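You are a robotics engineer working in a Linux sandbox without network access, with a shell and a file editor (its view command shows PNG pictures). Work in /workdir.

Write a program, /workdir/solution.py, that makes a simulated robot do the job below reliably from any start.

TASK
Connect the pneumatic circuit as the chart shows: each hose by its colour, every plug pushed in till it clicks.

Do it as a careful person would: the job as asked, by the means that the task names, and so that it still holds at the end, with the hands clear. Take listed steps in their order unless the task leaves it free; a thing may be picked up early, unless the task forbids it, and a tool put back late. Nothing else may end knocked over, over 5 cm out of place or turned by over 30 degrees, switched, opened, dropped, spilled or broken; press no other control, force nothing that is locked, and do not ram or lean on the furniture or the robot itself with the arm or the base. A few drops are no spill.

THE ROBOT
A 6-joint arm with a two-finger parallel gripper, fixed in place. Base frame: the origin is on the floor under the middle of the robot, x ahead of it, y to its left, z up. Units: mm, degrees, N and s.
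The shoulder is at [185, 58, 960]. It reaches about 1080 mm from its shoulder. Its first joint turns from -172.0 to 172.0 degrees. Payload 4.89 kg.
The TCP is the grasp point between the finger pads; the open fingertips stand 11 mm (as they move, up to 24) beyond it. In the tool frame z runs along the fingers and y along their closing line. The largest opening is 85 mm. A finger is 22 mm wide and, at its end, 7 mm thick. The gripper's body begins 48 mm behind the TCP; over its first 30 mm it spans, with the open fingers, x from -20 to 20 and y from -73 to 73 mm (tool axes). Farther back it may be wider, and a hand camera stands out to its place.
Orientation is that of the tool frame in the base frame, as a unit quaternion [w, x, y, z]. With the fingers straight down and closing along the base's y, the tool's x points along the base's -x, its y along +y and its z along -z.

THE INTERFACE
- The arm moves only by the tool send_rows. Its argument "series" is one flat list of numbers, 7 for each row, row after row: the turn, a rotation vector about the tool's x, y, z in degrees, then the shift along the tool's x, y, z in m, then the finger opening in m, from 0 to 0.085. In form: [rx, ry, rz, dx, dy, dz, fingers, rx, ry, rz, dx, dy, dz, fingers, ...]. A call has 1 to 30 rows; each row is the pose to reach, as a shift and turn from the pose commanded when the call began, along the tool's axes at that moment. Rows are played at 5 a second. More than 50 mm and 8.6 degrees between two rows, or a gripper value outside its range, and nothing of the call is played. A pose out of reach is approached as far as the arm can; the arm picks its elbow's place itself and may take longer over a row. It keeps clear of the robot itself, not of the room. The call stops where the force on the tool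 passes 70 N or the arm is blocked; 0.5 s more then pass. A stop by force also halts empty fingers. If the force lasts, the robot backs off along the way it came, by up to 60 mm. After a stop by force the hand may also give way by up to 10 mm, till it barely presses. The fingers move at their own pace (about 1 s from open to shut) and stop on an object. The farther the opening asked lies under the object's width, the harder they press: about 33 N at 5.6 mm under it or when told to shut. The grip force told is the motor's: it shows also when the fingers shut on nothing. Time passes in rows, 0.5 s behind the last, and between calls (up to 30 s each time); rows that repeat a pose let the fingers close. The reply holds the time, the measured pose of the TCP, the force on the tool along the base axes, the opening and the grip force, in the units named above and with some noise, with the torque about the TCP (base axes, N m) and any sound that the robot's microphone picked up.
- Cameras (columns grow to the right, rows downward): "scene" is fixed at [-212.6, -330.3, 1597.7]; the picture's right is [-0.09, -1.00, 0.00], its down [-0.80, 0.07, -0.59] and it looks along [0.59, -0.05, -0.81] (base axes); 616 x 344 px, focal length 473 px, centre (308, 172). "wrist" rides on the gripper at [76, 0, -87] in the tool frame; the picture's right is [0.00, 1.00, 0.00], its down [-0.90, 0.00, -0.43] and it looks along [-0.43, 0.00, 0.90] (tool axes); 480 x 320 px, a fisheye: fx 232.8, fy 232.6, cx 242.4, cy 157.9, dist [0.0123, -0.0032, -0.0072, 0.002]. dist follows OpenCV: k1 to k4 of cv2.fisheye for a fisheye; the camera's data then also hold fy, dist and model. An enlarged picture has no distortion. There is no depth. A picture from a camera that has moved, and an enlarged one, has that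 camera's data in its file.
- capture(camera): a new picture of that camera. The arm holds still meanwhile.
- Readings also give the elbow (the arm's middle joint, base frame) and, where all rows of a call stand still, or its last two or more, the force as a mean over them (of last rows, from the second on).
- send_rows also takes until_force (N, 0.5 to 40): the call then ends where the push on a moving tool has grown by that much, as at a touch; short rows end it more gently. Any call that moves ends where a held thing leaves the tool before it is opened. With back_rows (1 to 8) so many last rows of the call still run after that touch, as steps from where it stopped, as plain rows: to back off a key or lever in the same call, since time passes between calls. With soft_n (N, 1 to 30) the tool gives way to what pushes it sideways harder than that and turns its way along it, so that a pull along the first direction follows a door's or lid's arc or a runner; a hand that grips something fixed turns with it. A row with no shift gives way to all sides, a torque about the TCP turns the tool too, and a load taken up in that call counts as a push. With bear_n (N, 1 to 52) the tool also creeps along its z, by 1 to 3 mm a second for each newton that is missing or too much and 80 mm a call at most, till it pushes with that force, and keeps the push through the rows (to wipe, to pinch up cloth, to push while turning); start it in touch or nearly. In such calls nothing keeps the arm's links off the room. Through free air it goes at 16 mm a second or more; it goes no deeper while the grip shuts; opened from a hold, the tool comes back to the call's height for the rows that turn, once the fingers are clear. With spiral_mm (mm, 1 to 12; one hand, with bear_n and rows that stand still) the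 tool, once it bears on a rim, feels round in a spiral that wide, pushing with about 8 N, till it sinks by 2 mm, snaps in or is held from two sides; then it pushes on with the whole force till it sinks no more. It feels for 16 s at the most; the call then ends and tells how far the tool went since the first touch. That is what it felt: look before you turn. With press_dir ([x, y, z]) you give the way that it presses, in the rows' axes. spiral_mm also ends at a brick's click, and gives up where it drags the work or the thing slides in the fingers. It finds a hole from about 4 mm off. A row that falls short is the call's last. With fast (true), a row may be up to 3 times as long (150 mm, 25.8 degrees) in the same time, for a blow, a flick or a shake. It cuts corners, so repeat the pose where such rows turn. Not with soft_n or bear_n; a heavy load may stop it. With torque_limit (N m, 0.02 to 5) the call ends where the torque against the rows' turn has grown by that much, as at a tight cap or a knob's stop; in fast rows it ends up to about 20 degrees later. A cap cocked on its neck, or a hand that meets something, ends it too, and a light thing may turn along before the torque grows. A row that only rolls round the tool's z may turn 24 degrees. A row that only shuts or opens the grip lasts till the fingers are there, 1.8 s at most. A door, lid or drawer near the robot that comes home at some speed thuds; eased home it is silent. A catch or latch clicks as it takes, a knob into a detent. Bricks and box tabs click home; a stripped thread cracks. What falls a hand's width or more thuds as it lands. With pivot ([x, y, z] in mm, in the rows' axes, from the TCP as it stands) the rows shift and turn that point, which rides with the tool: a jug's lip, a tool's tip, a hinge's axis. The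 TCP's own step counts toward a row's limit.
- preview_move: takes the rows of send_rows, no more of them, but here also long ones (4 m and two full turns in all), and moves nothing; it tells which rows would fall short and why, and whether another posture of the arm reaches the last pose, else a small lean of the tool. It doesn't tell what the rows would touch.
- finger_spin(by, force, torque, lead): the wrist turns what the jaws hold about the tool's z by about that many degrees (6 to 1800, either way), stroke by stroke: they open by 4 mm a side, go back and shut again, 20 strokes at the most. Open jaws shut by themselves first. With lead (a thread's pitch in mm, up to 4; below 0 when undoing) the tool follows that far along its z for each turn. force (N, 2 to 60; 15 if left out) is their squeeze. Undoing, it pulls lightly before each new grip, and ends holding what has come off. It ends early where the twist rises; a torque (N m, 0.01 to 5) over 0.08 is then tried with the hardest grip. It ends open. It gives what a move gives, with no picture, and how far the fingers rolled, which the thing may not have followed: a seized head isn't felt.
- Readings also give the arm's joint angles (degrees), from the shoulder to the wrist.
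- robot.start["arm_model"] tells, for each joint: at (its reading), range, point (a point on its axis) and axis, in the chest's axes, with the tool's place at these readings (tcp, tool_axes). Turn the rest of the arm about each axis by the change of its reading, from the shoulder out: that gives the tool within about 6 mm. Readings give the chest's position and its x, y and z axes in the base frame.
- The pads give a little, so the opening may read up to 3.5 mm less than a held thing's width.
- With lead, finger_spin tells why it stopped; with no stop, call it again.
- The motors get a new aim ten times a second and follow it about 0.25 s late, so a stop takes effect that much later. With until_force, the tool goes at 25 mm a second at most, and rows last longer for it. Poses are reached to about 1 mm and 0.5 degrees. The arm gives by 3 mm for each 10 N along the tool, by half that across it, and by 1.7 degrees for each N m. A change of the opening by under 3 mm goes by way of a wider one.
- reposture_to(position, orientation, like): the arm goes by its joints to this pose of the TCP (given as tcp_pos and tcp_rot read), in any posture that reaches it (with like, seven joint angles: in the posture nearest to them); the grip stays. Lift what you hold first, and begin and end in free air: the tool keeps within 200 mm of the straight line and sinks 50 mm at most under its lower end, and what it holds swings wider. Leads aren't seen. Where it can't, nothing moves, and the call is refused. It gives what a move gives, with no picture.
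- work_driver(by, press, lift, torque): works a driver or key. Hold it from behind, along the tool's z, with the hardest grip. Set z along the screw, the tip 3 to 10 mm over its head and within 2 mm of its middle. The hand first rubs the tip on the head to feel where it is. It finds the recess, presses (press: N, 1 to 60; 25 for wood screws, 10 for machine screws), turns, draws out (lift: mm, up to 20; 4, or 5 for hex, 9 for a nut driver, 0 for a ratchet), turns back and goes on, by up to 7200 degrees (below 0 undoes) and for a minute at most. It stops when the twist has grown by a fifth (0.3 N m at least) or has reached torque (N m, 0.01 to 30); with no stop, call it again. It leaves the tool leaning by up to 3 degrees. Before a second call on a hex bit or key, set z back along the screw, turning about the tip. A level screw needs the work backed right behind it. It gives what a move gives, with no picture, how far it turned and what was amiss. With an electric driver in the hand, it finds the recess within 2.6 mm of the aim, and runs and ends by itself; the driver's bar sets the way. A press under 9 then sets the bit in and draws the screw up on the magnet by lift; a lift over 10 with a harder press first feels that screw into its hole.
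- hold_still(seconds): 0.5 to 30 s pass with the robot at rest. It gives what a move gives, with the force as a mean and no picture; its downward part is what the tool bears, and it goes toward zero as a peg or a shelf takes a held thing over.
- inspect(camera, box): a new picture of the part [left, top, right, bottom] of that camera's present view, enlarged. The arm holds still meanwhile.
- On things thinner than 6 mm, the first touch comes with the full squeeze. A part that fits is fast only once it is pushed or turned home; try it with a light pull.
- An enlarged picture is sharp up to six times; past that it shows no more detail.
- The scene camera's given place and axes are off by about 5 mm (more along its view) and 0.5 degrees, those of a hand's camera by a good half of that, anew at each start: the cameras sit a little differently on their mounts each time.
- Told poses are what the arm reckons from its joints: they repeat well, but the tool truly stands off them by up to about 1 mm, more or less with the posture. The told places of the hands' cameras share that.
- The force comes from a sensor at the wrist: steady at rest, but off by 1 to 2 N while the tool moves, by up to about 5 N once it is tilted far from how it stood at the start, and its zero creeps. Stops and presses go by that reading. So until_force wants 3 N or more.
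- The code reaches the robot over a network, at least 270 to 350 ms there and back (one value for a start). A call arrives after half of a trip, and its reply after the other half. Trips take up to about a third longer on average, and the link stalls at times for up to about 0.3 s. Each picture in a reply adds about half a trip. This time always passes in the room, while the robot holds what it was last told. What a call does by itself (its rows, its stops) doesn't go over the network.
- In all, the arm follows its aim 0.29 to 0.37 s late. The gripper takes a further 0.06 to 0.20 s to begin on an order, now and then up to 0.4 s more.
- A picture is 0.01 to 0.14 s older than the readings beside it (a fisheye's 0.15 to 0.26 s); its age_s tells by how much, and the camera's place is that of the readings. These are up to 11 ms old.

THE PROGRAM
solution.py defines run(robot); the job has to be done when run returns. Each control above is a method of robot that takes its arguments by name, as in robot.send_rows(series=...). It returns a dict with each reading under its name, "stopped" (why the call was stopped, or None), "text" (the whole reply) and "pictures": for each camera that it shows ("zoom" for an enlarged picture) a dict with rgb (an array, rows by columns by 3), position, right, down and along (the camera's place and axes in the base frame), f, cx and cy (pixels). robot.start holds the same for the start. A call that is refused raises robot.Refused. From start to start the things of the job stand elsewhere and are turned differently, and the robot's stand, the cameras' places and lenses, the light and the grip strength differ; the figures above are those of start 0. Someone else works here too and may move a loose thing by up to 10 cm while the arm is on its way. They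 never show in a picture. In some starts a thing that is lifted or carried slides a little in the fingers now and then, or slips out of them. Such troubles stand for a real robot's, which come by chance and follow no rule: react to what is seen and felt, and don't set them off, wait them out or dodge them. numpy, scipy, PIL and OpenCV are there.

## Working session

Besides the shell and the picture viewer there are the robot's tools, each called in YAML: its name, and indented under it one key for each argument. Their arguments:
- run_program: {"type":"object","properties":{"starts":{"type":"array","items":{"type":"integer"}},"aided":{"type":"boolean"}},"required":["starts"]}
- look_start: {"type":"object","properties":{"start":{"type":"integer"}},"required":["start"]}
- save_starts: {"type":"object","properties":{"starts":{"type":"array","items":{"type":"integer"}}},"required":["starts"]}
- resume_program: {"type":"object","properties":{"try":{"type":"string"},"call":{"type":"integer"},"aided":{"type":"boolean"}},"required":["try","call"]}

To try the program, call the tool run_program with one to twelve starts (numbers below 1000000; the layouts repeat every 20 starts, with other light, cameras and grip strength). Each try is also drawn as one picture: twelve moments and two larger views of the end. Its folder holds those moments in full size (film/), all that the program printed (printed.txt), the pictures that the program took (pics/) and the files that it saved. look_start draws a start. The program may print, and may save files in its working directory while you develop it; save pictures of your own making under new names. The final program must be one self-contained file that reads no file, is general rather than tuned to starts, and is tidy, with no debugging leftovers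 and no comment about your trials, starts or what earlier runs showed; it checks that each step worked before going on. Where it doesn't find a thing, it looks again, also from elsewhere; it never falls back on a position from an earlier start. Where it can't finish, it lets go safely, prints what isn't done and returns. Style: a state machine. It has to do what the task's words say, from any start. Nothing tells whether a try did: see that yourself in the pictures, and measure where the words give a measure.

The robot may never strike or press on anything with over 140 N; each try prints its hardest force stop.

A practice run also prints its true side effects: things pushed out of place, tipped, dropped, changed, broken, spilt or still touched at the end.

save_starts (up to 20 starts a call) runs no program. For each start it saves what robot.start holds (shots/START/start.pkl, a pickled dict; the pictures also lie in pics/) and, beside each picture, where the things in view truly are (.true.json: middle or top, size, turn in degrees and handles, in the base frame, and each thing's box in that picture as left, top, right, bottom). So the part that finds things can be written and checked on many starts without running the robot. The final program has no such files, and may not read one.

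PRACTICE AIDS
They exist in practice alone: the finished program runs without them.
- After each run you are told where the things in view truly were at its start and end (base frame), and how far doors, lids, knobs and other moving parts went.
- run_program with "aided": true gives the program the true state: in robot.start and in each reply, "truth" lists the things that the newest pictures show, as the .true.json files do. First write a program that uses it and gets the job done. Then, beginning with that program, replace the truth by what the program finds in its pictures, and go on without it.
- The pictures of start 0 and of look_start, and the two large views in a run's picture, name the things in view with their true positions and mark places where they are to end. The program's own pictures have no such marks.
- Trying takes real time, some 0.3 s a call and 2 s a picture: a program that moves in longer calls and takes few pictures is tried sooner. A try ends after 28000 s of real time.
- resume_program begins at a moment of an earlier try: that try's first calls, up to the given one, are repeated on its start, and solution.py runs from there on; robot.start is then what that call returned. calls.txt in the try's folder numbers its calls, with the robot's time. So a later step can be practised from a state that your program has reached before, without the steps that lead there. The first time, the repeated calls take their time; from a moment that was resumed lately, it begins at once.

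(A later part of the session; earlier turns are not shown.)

View /workdir/pics/m.png

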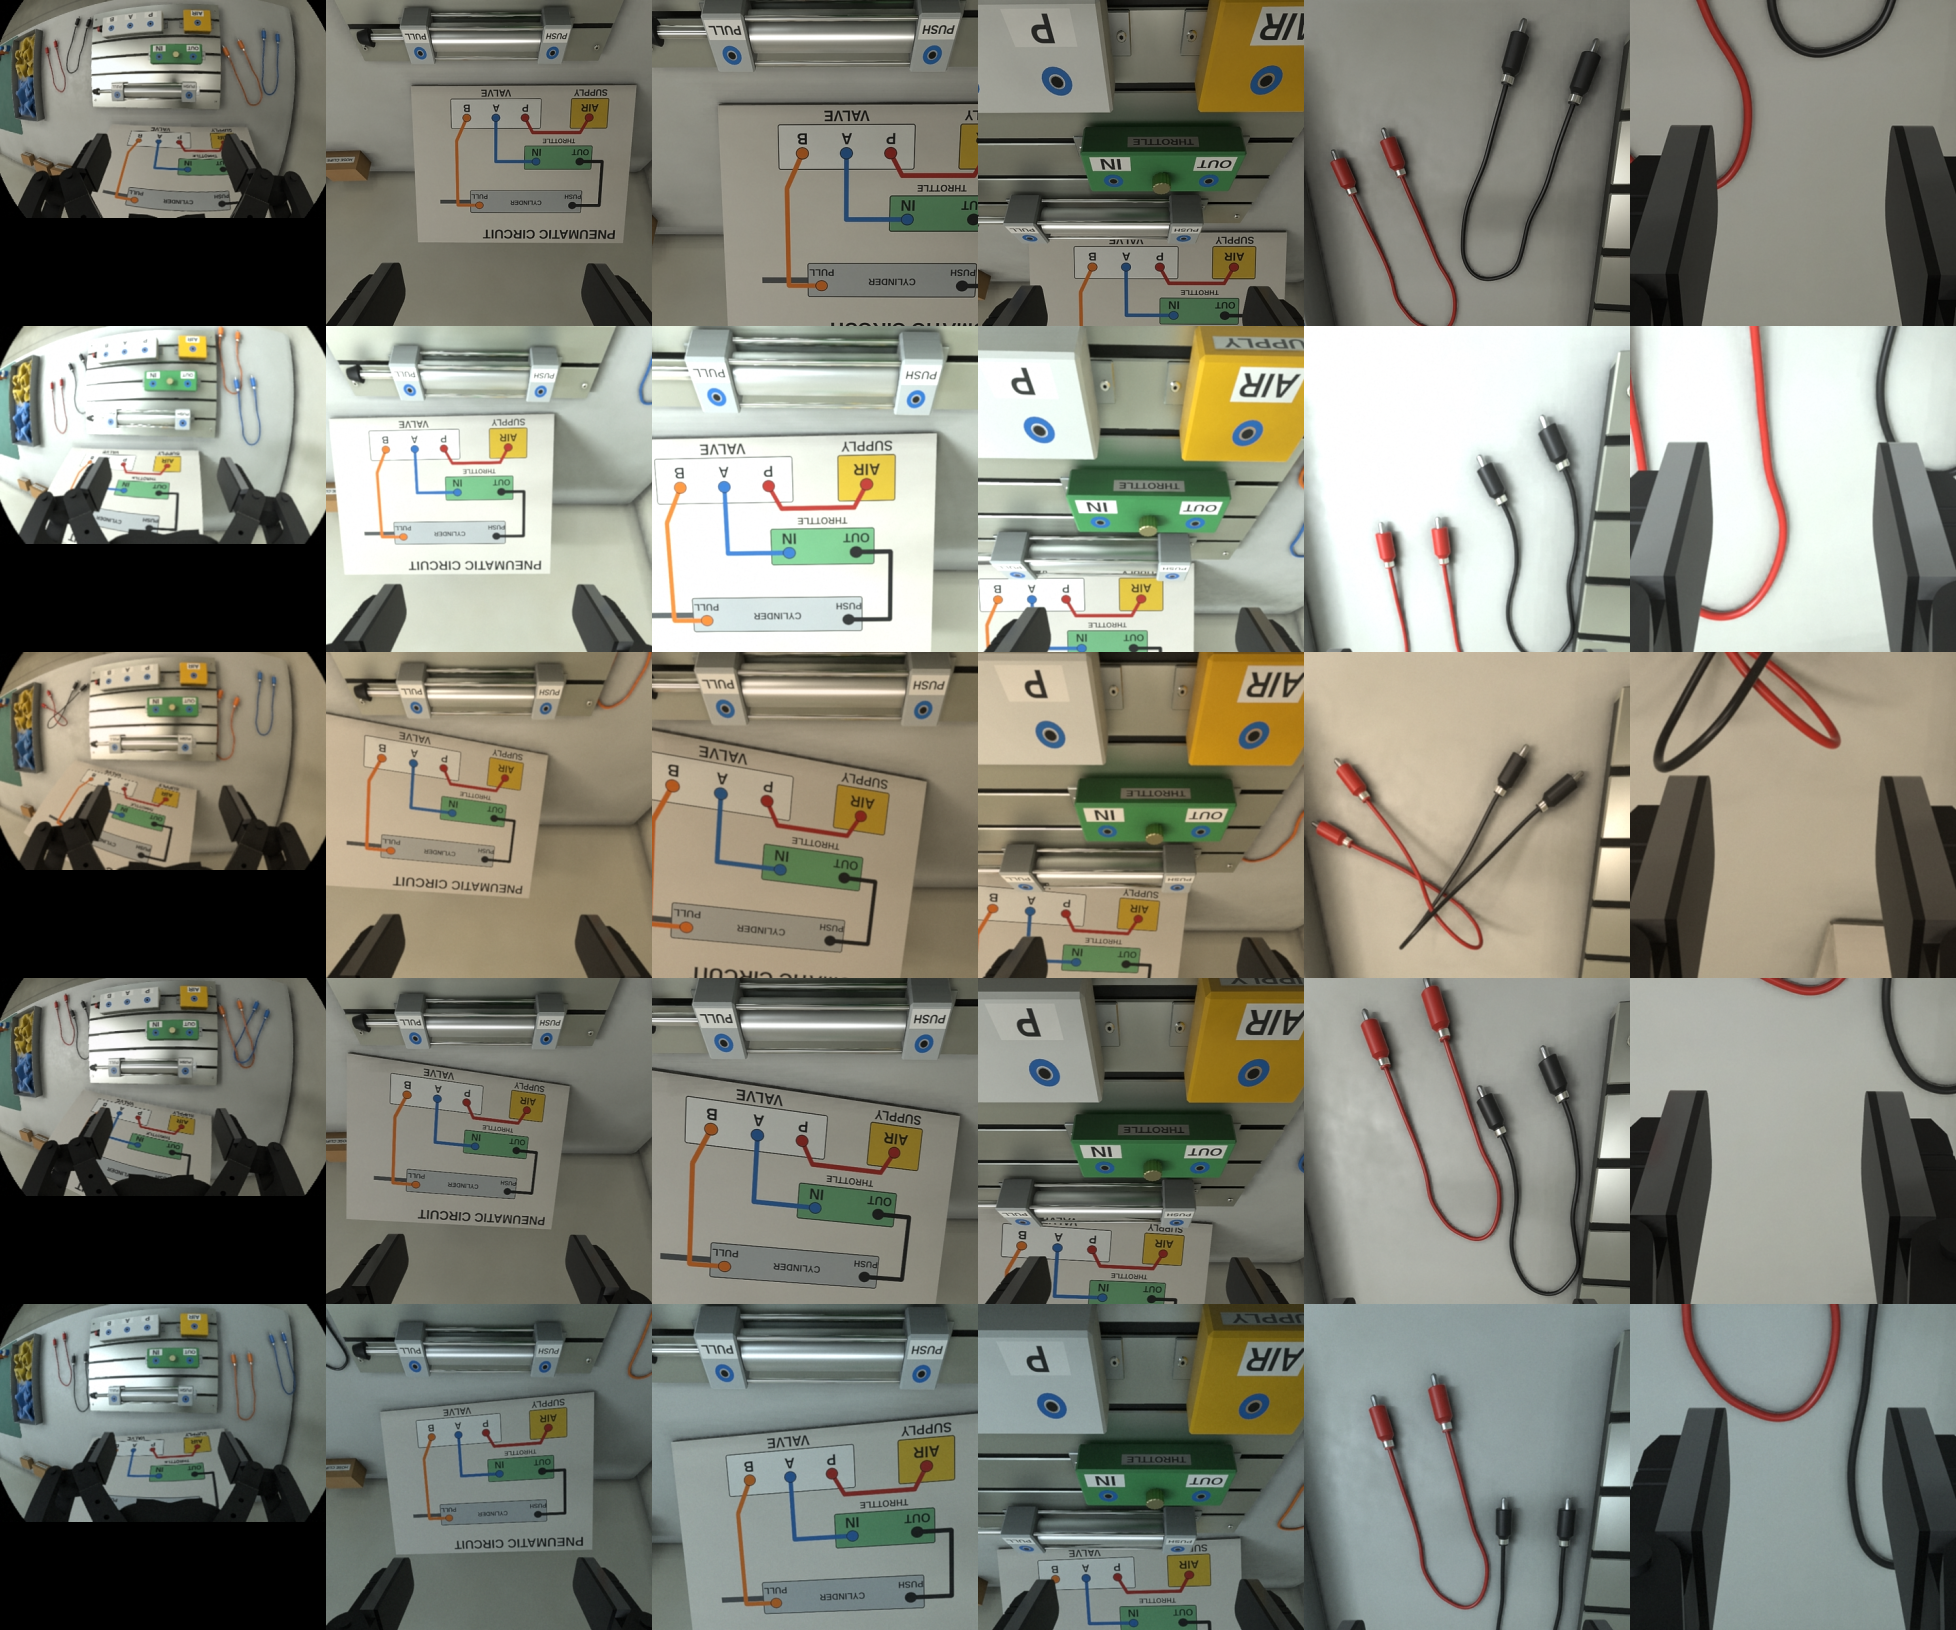

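```bash
cd /workdir; ls; ls dev runs; cat dev/p1_core.py
```

```text
dev
pics
runs
shots
solution.py
start0
dev:
base.py
cal18.pkl
cal_12.pkl
cal_16.pkl
cal_3.pkl
cal_5.pkl
cal_6.pkl
e1.py
e2.py
e3.py
e4.py
e5.py
e6.py
hooks.py
mont.py
off.py
p1_core.py
t1.py
t2.py
t3.py
t4.py
t5.py
t6.py
t7.py
vis0.py

runs:
002_start12
003_start0
004_start18
005_start18
006_start18
007_start18
008_start1
008_start11
008_start12
008_start14
008_start16
008_start17
008_start3
008_start5
008_start6
008_start9
"""Connects the hoses of a pneumatic training board as its chart shows.

Lengths are in mm, angles in degrees. Once the board is found, all places are in the board's
frame: origin on the table under the AIR port, x along the valve, y toward the chart, z up.
"""
import itertools
from dataclasses import dataclass

import cv2
import numpy as np
from scipy.ndimage import map_coordinates
from scipy.optimize import least_squares
from scipy.spatial import cKDTree
from scipy.spatial.transform import Rotation

UP = np.array([0.0, 0.0, 1.0])
FRONT = -90.0  # heading from the board toward the table's front edge

# The training board and its bench.
PORTS = {name: np.array(place, float) for name, place in {
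    "AIR": (0, 0, 54), "P": (120, 0, 54), "A": (175, 0, 54), "B": (230, 0, 54),
    "OUT": (13, 90, 54), "IN": (97, 90, 54), "PUSH": (23, 185, 64), "PULL": (207, 185, 64)}.items()}
PORT_PLACES = np.array(list(PORTS.values()))
RING_RADIUS = 8.45
BOXES = np.array([
    [(-65, -75, 0), (315, 225, 20)],  # plate
    [(-34, -37, 20), (37, 23, 54)],  # supply
    [(91, -37, 20), (259, 23, 54)],  # valve
    [(259, -19, 25), (284, 5, 49)],  # valve button
    [(-9, 58, 20), (119, 106, 54)],  # throttle
    [(46, 77, 54), (64, 95, 72)],  # throttle knob
    [(5, 150, 20), (225, 200, 64)],  # cylinder
    [(225, 164, 30), (302, 186, 52)],  # piston rod
    [(585, -95, 0), (800, 300, 52)],  # wash tub
], float)
TABLE_LEFT, TABLE_RIGHT, TABLE_FRONT, TABLE_BACK = -320.0, 585.0, -130.0, 450.0
WALL = -340.0

CAMERA = np.array([76.0, 0.0, -87.0])  # in the tool frame
CLEAR_SIGHT = np.array([-0.139, 0.0, 0.990])  # middle of the view that the fingers leave free


class Setback(Exception):
    """A step did not work; the state machine recovers and looks again."""


# ---------------------------------------------------------------- geometry

def norm(v):
    return np.linalg.norm(v, axis=-1)


def unit(v):
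    v = np.asarray(v, float)
    return v / np.maximum(norm(v), 1e-9)[..., None]


def level(heading):
    """The horizontal unit vector of a heading."""
    a = np.radians(heading)
    return np.stack([np.cos(a), np.sin(a), np.zeros_like(a)], -1)


def heading_of(v):
    return np.degrees(np.arctan2(v[..., 1], v[..., 0]))


def wrap(angle):
    return (angle + 180.0) % 360.0 - 180.0


def turn(rotvec):
    return Rotation.from_rotvec(rotvec, degrees=True).as_matrix()


def angle_between(a, b):
    return np.degrees(np.arccos(np.clip((unit(a) * unit(b)).sum(-1), -1, 1)))


def ramp(x, zero, one):
    return np.clip((x - zero) / (one - zero), 0.0, 1.0)


def attitude(heading, pitch=0.0, roll=0.0):
    """Tool axes: fingers down, camera toward the heading, then fingers swung toward it by pitch."""
    heading, pitch, roll = np.broadcast_arrays(heading, pitch, roll)
    swing = turn(np.stack([roll, -pitch, 0 * roll], -1))
    return turn(heading[..., None] * UP) @ swing @ np.diag([1.0, -1.0, -1.0])


def attitude_angles(axes):
    """The inverse of attitude."""
    swing = unit(np.cross(-UP, axes[:, 2])) * angle_between(-UP, axes[:, 2])
    heading = heading_of(turn(-swing) @ axes[:, 0])
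    local = turn(-heading * UP) @ swing
    return np.array([heading, -local[1], local[0]])


def viewpoint(target, eye, heading):
    """The tool pose that has its camera at the eye and the target clear of the fingers."""
    sight = unit(np.subtract(target, eye))
    axes = attitude(heading)
    now = axes @ CLEAR_SIGHT
    axes = turn(unit(np.cross(now, sight)) * angle_between(now, sight)) @ axes
    return eye - axes @ CAMERA, axes


def box_distance(points, low, high):
    beyond = np.maximum(low - points, points - high)
    return norm(np.maximum(beyond, 0)) + np.minimum(beyond.max(-1), 0)


def ground_height(points):
    """Height of the table or the part of the board under each point."""
    xy = np.asarray(points)[..., None, :2]
    over = ((xy >= BOXES[:, 0, :2]) & (xy <= BOXES[:, 1, :2])).all(-1)
    return (over * BOXES[:, 1, 2]).max(-1)


def free_run(origin, directions):
    """How far rays go before they meet the board or the table."""
    d = np.where(np.abs(directions) < 1e-9, 1e-9, directions)
    run = np.where(d[..., 2] < 0, -origin[2] / d[..., 2], 1e5)
    for low, high in BOXES:
        a, b = (low - origin) / d, (high - origin) / d
        near, far = np.minimum(a, b).max(-1), np.maximum(a, b).min(-1)
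        run = np.where((near < far) & (near > 0), np.minimum(run, near), run)
    return run


# ---------------------------------------------------------------- arm

class Arm:
    """Kinematics and motion of the arm in a chosen upright frame."""

    def __init__(self, robot):
        self.robot = robot
        self.origin, self.yaw = np.zeros(3), 0.0
        self.camera_error = np.zeros(6)
        model = robot.start["arm_model"]
        points, sideways = np.array(model["point"]), np.array(model["axis"][1])
        flat = points - np.outer(points @ sideways, sideways)
        self.shoulder = points[0] + robot.start["chest position"]
        self.upper, self.fore = norm(flat[3] - flat[1]), norm(flat[4] - flat[3])
        self.offsets = (points - points[0]) @ sideways
        self.neck, self.reach = np.abs(model["axis"][5:] @ (model["tcp"] - points[5]))
        self.limits = np.delete(np.array(model["range"]), 2, 0)
        self.jaws = 85.0
        self.note(robot.start)
        self.aim = self.pos, self.axes

    def note(self, reply):
        self.reply = reply
        w, x, y, z = reply["tcp_rot"]
        back = turn(-self.yaw * UP)
        self.pos = back @ (reply["tcp_pos"] - self.origin)
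        self.axes = back @ Rotation.from_quat([x, y, z, w]).as_matrix()
        self.force = back @ reply.get("mean force", reply["wrist_force"])
        self.opening = reply["opening"]

    def shift_frame(self, origin, yaw):
        """Goes over to a frame that is given in the present one."""
        back = turn(-yaw * UP)
        self.origin = self.origin + turn(self.yaw * UP) @ origin
        self.yaw += yaw
        self.shoulder = back @ (self.shoulder - origin)
        self.aim = back @ (self.aim[0] - origin), back @ self.aim[1]
        self.note(self.reply)

    def solve(self, pos, axes):
        """Joint angles (NaN out of reach) and the links as (start, end, radius), for many poses."""
        z = axes[..., 2]
        wrist = pos - self.reach * z
        out = wrist - self.shoulder
        with np.errstate(invalid="ignore"):
            bearing = heading_of(out) - np.degrees(np.arcsin(self.offsets[6] / norm(out[..., :2])))
            ahead, side = level(bearing), level(bearing + 90)
            neck = unit(np.cross(z, side))
            knee = wrist - self.neck * neck
            far, high = ((knee - self.shoulder) * ahead).sum(-1), (knee - self.shoulder)[..., 2]
            bend = np.arccos((far ** 2 + high ** 2 - self.upper ** 2 - self.fore ** 2)
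                             / (2 * self.upper * self.fore))
        lean = np.arctan2(far, high) - np.arctan2(self.fore * np.sin(bend), self.upper + self.fore * np.cos(bend))
        nod = lean + bend + np.arctan2(neck[..., 2], (neck * ahead).sum(-1))
        roll = np.arctan2(-(axes[..., 1] * neck).sum(-1), -(axes[..., 0] * neck).sum(-1))
        joints = np.stack([wrap(bearing + self.yaw), *np.degrees([lean, bend, nod]),
                           angle_between(z, side), -np.degrees(roll)], -1)
        top = self.shoulder + self.upper * (np.sin(lean)[..., None] * ahead + np.cos(lean)[..., None] * UP)
        cuff = knee + (self.offsets[4] - self.offsets[6]) * side
        links = {
            "wrist 3": (wrist + 100 * z, wrist - 20 * z, 43),
            "wrist 2": (wrist, knee - 20 * neck, 43),
            "wrist 1": (knee, cuff - 20 * side, 43),
            "forearm": (cuff, top + self.offsets[3] * side, 45),
            "upper arm": (self.shoulder + self.offsets[1] * side, top + self.offsets[1] * side, 60),
        }
        return joints, links

    def ease(self, pos, axes):
        """How far poses are from the joints' stops and from folding onto the arm; under 0 is too near."""
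        joints, links = self.solve(pos, axes)
        spare = np.minimum(joints - self.limits[:, 0], self.limits[:, 1] - joints).min(-1) - 3
        spare = np.minimum(spare, joints[..., 2] - 15)
        upper = np.linspace(*links["upper arm"][:2], 8, axis=-2)
        for name in ("wrist 3", "wrist 2"):
            balls = np.linspace(*links[name][:2], 3, axis=-2)
            gap = norm(balls[..., None, :] - upper[..., None, :, :]).min((-1, -2))
            spare = np.minimum(spare, (gap - 135) / 3)
        return np.nan_to_num(spare, nan=-100.0)

    def angles(self, pos, axes):
        """Heading, pitch and roll of a pose, the heading unwound as the last joint has it."""
        angles = attitude_angles(axes)
        joints, _ = self.solve(pos, axes)
        wound = np.nan_to_num(joints[0] - self.yaw - joints[5] + 180)
        angles[0] = wound + wrap(angles[0] - wound)
        return angles

    def route(self, poses, pace=44.0, blend=2):
        """Rows from the present aim through the poses; blend rows are averaged to soften the corners."""
        knots = [np.r_[pos, self.angles(pos, axes)] for pos, axes in [self.aim, *poses]]
        rows = [knots[0]] * (blend - 1)
        for a, b in zip(knots, knots[1:]):
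            swing = abs(b[3] - a[3]) * 0.25 + norm(b[3:] - a[3:])
            count = int(max(norm(b[:3] - a[:3]) / pace, swing / 8.0)) + 1
            rows += list(np.linspace(a, b, count + 1)[1:])
        rows = np.array(rows + [knots[-1]] * (blend - 1))
        rows = np.lib.stride_tricks.sliding_window_view(rows, blend, axis=0).mean(-1)
        return rows[:, :3], attitude(*rows[:, 3:].T)

    def play(self, places, attitudes, jaws=None, **guards):
        """Sends rows. Returns whether a guard ended them early; any other stop is a setback."""
        self.jaws = self.jaws if jaws is None else jaws
        for first in range(0, len(places), 30):
            pos, axes = places[first:first + 30], attitudes[first:first + 30]
            start, frame = self.aim
            rows = np.column_stack([Rotation.from_matrix(frame.T @ axes).as_rotvec(degrees=True),
                                    (pos - start) @ frame / 1000, np.full(len(pos), self.jaws / 1000)])
            self.note(self.robot.send_rows(series=rows.ravel().tolist(), **guards))
            self.aim = pos[-1], axes[-1]
            short = "approached as far as" in self.reply["text"]
            if self.reply["stopped"] or short:
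                self.aim = self.pos, self.axes
                if short or not guards:
                    raise Setback(f"a move ended early ({self.reply['stopped'] or 'out of reach'})")
                return True
        return False

    def slide(self, goal, pace=25.0, rest=0, jaws=None, **guards):
        """Goes straight to the goal without turning, and stays there for rest rows."""
        start, axes = self.aim
        places = np.linspace(start, goal, int(norm(goal - start) / pace) + 2)[1:]
        places = np.vstack([places, np.tile(goal, (rest, 1))])
        return self.play(places, np.tile(axes, (len(places), 1, 1)), jaws, **guards)

    def view(self, picture, camera="wrist"):
        return View(picture, self.origin, self.yaw, self.camera_error if camera == "wrist" else np.zeros(6))

    def capture(self, camera="wrist"):
        return self.view(self.robot.capture(camera=camera)["pictures"][camera], camera)

    def enlarge(self, camera, pixel, half):
        height, width = self.robot.start["pictures"][camera]["rgb"].shape[:2]
        half = min(half, height / 2 - 1)
        x, y = np.clip(pixel, half, [width - half, height - half])
        box = [int(round(v)) for v in (x - half, y - half, x + half, y + half)]
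        return self.view(self.robot.inspect(camera=camera, box=box)["pictures"]["zoom"], camera)

    def zoom(self, target, radius):
        """An enlarged wrist picture of what lies within the radius of the target."""
        lens = self.view(self.robot.start["pictures"]["wrist"])
        local = self.axes.T @ (target - self.pos) - CAMERA
        pixel = lens.pixels(np.array([[0, 1, 0], [-0.903, 0, -0.429], [-0.429, 0, 0.903]]) @ local)
        return self.enlarge("wrist", pixel, max(36.0, lens.focal[0] * np.arctan(radius / norm(local))))


# ---------------------------------------------------------------- pictures

COLOURS = ("orange", "black", "blue", "red")
HUES = {"red": (-4, 17), "orange": (23.5, 10.5), "yellow": (47, 13), "green": (130, 25), "blue": (215, 25)}


class View:
    """A picture with its camera, in the arm's present frame."""

    def __init__(self, picture, origin, yaw, error):
        back = turn(-yaw * UP)
        left, _, right = np.linalg.svd(np.column_stack([picture[k] for k in ("right", "down", "along")]))
        axes = back @ left @ right
        self.pos = back @ (picture["position"] - origin) + axes @ error[:3]
        self.axes = axes @ turn(error[3:])
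        self.focal = np.array([picture["f"], picture.get("fy", picture["f"])])
        self.centre = np.array([picture["cx"], picture["cy"]]) - 0.5
        self.bulge = picture.get("dist")
        self.rgb = picture["rgb"]
        self.maps = {}

    def bent(self, angle):
        return 1 + sum(k * angle ** (2 * n + 2) for n, k in enumerate(self.bulge))

    def pixels(self, local):
        if self.bulge is None:
            return local[..., :2] / np.maximum(local[..., 2:], 1e-3) * self.focal + self.centre
        off = norm(local[..., :2]) + 1e-9
        angle = np.arctan2(off, local[..., 2])
        return local[..., :2] * (angle * self.bent(angle) / off)[..., None] * self.focal + self.centre

    def project(self, points):
        return self.pixels((points - self.pos) @ self.axes)

    def rays(self, pixels):
        xy = (np.asarray(pixels, float) - self.centre) / self.focal
        if self.bulge is not None:
            off = norm(xy) + 1e-9
            angle = off / self.bent(off / self.bent(off))
            xy = xy * (np.tan(angle) / off)[..., None]
        return unit(np.concatenate([xy, np.ones_like(xy[..., :1])], -1)) @ self.axes.T

    def on_level(self, pixels, height):
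        rays = self.rays(pixels)
        return self.pos + rays * ((height - self.pos[2]) / rays[..., 2])[..., None]

    def scale(self, point):
        """Pixels per mm at a point."""
        offset = point - self.pos
        return self.focal[0] / (offset @ self.axes[:, 2] if self.bulge is None else norm(offset))

    def contains(self, pixels, border=2):
        return ((pixels >= border) & (pixels < np.array(self.rgb.shape[1::-1]) - border)).all(-1)

    def balanced(self):
        """The picture, smoothed, with its grey surfaces made neutral and of brightness 1."""
        if "balanced" not in self.maps:
            image = cv2.GaussianBlur(self.rgb.astype(np.float32), (0, 0), 0.7)
            some = image[::4, ::4].reshape(-1, 3)
            top = some.max(1)
            grey = some[(np.ptp(some, axis=1) < 0.36 * top) & (top > 0.4 * np.percentile(top, 85)) & (top < 245)]
            self.maps["balanced"] = image / (np.median(grey, 0) if len(grey) > 50 else 128.0)
        return self.maps["balanced"]

    def tint(self, colour):
        """The saturation of each pixel that has the colour's hue."""
        if colour not in self.maps:
            hue, saturation, value = cv2.split(cv2.cvtColor(self.balanced(), cv2.COLOR_RGB2HSV))
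            middle, spread = HUES[colour]
            near = ramp(np.abs(wrap(hue - middle)), spread + 1.5, spread - 1.5)
            self.maps[colour] = near * saturation * value / (value + 0.08)
        return self.maps[colour]

    def darkness(self, width):
        """How much darker each pixel is than what lies around things up to that width in pixels."""
        value = self.balanced().max(-1)
        return 1 - (value + 0.02) / (cv2.morphologyEx(value, cv2.MORPH_CLOSE, disc(width)) + 0.02)

    def likeness(self, colour, scale):
        """0 to 1: how much each pixel looks like a plug or a dot of the colour."""
        if colour == "black":
            return ramp(self.darkness(30 * scale), 0.3, 0.65) * ramp(self.balanced().max(-1), 0.62, 0.42)
        return ramp(self.tint(colour), 0.15, 0.5)


def disc(diameter):
    size = int(diameter) // 2 * 2 + 1
    return cv2.getStructuringElement(cv2.MORPH_ELLIPSE, (size, size))


def sample(image, pixels):
    return map_coordinates(image, [pixels[..., 1], pixels[..., 0]], order=1, mode="nearest")


def blobs(mask, least=1, most=np.inf):
    """Middles and areas of a mask's patches, the largest first."""
    _, _, stats, middles = cv2.connectedComponentsWithStats(mask.astype(np.uint8))
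    areas = stats[1:, cv2.CC_STAT_AREA]
    keep = [k for k in np.argsort(-areas) if least <= areas[k] <= most]
    return middles[1:][keep], areas[keep]


def find_rings(view):
    """Pixels of the middles of all whole blue rings."""
    outlines, nesting = cv2.findContours((view.tint("blue") > 0.25).astype(np.uint8),
                                         cv2.RETR_CCOMP, cv2.CHAIN_APPROX_NONE)
    found = []
    for k, outline in enumerate(outlines):
        if nesting[0, k, 3] < 0 and len(outline) > 14:
            middle, (a, b), _ = cv2.fitEllipse(outline)
            if min(a, b) > 0.4 * max(a, b) and abs(cv2.contourArea(outline) / (np.pi * a * b / 4) - 1) < 0.08:
                found.append((-a * b, *middle))
    return np.array(sorted(found)[:20]).reshape(-1, 3)[:, 1:]


def placed(model, pose):
    """Model points moved by a pose (x, y, z, yaw)."""
    return model @ turn(pose[3] * UP).T + pose[:3]


def match_pattern(view, pixels, model, heights, slack):
    """The upright pose that puts most model points on marks in the picture, and their count."""
    best = (0.0, 0, None)
    if len(pixels) < 4:
        return None, 0
    shape = model[:, 0] + 1j * model[:, 1]
    first, second = np.triu_indices(len(model), 1)
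    sides = shape[second] - shape[first]
    for height in heights:
        spots = view.on_level(pixels[None], height + model[:, 2:])
        spots = spots[..., 0] + 1j * spots[..., 1]
        seen = spots[second][:, None, :] - spots[first][:, :, None]
        fits = (np.abs(np.abs(seen) - np.abs(sides)[:, None, None]) < slack / 2) & (np.abs(seen) > 150)
        pair, a, b = np.nonzero(fits)
        if len(pair) == 0:
            continue
        spin = np.exp(1j * np.angle(seen[pair, a, b] / sides[pair]))
        shift = spots[first[pair], a] - spin * shape[first[pair]]
        miss = np.abs((shift[:, None] + spin[:, None] * shape)[..., None] - spots).min(-1)
        score = np.maximum(0, 1 - (miss / slack) ** 2).sum(1)
        k = score.argmax()
        if score[k] > best[0]:
            pose = np.array([shift[k].real, shift[k].imag, height, np.degrees(np.angle(spin[k]))])
            best = (score[k], int((miss[k] < slack).sum()), pose)
    return best[2], best[1]


def board_pose(view):
    """The pose of the board if the picture shows the pattern of its ports."""
    heights = np.arange(view.pos[2] - 1400, view.pos[2] - 150, 8.0)
    pose, count = match_pattern(view, find_rings(view), PORT_PLACES, heights, 7.0)
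    if count < 6:
        return None
    beside_air = placed(PORTS["AIR"] + 18 * level(np.array([0.0, 90.0, 180.0])), pose)
    return pose if sample(view.tint("yellow"), view.project(beside_air)).mean() > 0.2 else None


def board_hints(view):
    """Pixels and sizes of green patches with a yellow one beside them, as throttle and supply are."""
    greens, green_areas = blobs(view.tint("green") > 0.3, 20)
    yellows, yellow_areas = blobs(view.tint("yellow") > 0.45, 12)
    hints = []
    for green, area in zip(greens[:6], green_areas):
        if ((norm(yellows - green) < 3.5 * np.sqrt(area)) & (yellow_areas < 4 * area)).any():
            hints.append((green, 3.5 * np.sqrt(area)))
    return hints


def fit_board(views):
    """The board's pose and the camera's mounting error that best explain the rings in the views."""
    sightings = []
    for view in views:
        rings = find_rings(view)
        pose, count = match_pattern(view, rings, PORT_PLACES, np.arange(-48.0, 49, 6), 6.0)
        if count >= 4:
            ports = placed(PORT_PLACES, pose)
            gaps = norm(view.project(ports)[:, None] - rings) / view.scale(ports)[:, None]
            whole = gaps.min(1) < 5
            sightings.append((view, PORT_PLACES[whole], rings[gaps.argmin(1)[whole]]))
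    if not sightings:
        raise Setback("the board's ports are not in view")

    def misfit(x):
        parts = [view.pixels(((placed(ports, x[:4]) - view.pos) @ view.axes - x[4:7]) @ turn(x[7:])) - rings
                 for view, ports, rings in sightings]
        return np.r_[np.concatenate(parts).ravel(), 0.1 * x[4:7], x[7:]]

    fit = least_squares(misfit, np.zeros(10), loss="soft_l1", f_scale=0.5)
    if np.median(np.abs(fit.fun)) > 1.0:
        raise Setback("the ports in view do not fit the board")
    return fit.x[:4], fit.x[4:], len(sightings)
```

```bash
cd /workdir/dev; cat hooks.py off.py mont.py e6.py t7.py
```

```text
# ---- development hooks
import pickle as _pk, time as _time
class _Rec:
    def __init__(s, robot):
        s._r=robot; s.start=robot.start; s.Refused=robot.Refused; s.log=[]
    def __getattr__(s,n):
        f=getattr(s._r,n)
        def g(**kw):
            d=f(**kw); s.log.append((n,kw,d)); return d
        return g
_run=run
def run(robot):
    global _REC
    _REC=r=_Rec(robot)
    try: _run(r)
    finally:
        import zlib
        open('log.pkl','wb').write(_pk.dumps((robot.start,r.log)))
import pickle,time,glob,sys,os
for f in sorted(glob.glob('/workdir/dev/p[0-9]_*.py')): exec(compile(open(f).read(),f,'exec'))
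from mont import mont
np.set_printoptions(precision=2,suppress=True,linewidth=200)
class R: pass
def load(run):
    st,log=pickle.load(open(f'/workdir/runs/{run}/log.pkl','rb')); r=R(); r.start=st
    return Arm(r),log
def pics(log): return [(n,kw,list(d['pictures'].values())[0],d) for n,kw,d in log if d.get('pictures')]
def bgr(v): return v.rgb[:,:,::-1].copy()
import sys,cv2,numpy as np
def mont(fs,out,cols=3,sc=1.0):
    ims=[cv2.imread(f) if isinstance(f,str) else f for f in fs]
    ims=[cv2.resize(i,None,fx=sc,fy=sc,interpolation=cv2.INTER_CUBIC if sc>1 else cv2.INTER_AREA) for i in ims]
    H=max(i.shape[0] for i in ims);W=max(i.shape[1] for i in ims)
    cols=min(cols,len(ims))
    rows=(len(ims)+cols-1)//cols
    M=np.zeros((rows*H,cols*W,3),np.uint8)
    for k,i in enumerate(ims):
        M[k//cols*H:k//cols*H+i.shape[0],k%cols*W:k%cols*W+i.shape[1]]=i
        if isinstance(fs[k],str): cv2.putText(M,fs[k].split('/')[-1][:-4],(k%cols*W+3,k//cols*H+12),0,0.4,(0,255,255),1)
    cv2.imwrite(out,M)
if __name__=='__main__':
    mont(sys.argv[3:],'/workdir/pics/m.png',int(sys.argv[1]),float(sys.argv[2]))
def run(robot):
    arm=Arm(robot); pose=None
    views={c:arm.view(robot.start['pictures'][c],c) for c in('wrist','scene')}
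    for c,v in views.items():
        if pose is None: pose=board_pose(v)
    for c in ('scene','wrist'):
        for px,h in board_hints(views[c]):
            if pose is None: pose=board_pose(arm.enlarge(c,px,h))
    print(pose)
    arm.shift_frame(pose[:3],pose[3])
    def go(t,e,h,j=None):
        p,R=viewpoint(np.array(t,float),np.array(e,float),h)
        P,A=arm.route([(p,R)]); print(arm.ease(P,A).min().round(),end=' ')
        arm.play(P,A,j)
    mid=np.array([115,90,54.])
    go((265,90,0),(400,150,450),FRONT); arm.capture(); arm.zoom(mid,140)
    go((170,50,0),(220,-50,450),FRONT); arm.capture()
    go((80,90,0),(30,150,450),FRONT); arm.capture()
    go((-10,50,0),(-150,-50,450),FRONT); arm.capture(); arm.zoom(mid,140)
    go((100,330,100),(100,-40,400),FRONT); arm.capture(); arm.zoom(np.array([100,340,120.]),270); arm.zoom(mid,140)
    m2=np.array([65,55,54.])
    go(m2,(65,-100,200),FRONT); arm.zoom(m2,110)
    go(m2,(-30,45,260),FRONT-75); arm.zoom(m2,110)
    go(m2,(160,45,260),FRONT+75); arm.zoom(m2,110)
    go((420,20,0),(370,0,280),FRONT); arm.zoom(np.array([420,20,0.]),125)
    go((420,20,0),(480,0,280),FRONT); arm.zoom(np.array([420,20,0.]),125)
    arm.slide(arm.aim[0],jaws=30); arm.zoom(arm.pos+arm.axes@[0,0,24],30)
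exec(open('off.py').read())
ims=[]
for s in (3,5,6,12,16):
    a,log=load(f'008_start{s}'); P=[p for p in pics(log) if p[1]['camera']=='wrist']
    pose=np.array(open(f'../runs/008_start{s}/printed.txt').readline().strip('[]\n').split(),float); a.shift_frame(pose[:3],pose[3])
    vs=[a.view(P[k][2]) for k in (1,5,8,9,10,11)]
    print([len(find_rings(v)) for v in vs])
    t=time.time(); r=fit_board(vs); print(s,r,time.time()-t)
    print('   ',fit_board(vs[2:]))
    a.shift_frame(r[0][:3],r[0][3]); a.camera_error=r[1]; print(a.origin,a.yaw,a.shoulder)
    pickle.dump((a.origin,a.yaw,a.camera_error),open(f'cal_{s}.pkl','wb'))
    ims+=[bgr(a.view(P[k][2])) for k in (3,7,8,9,12,14)]
mont(ims,'../pics/m.png',6,0.68)
```

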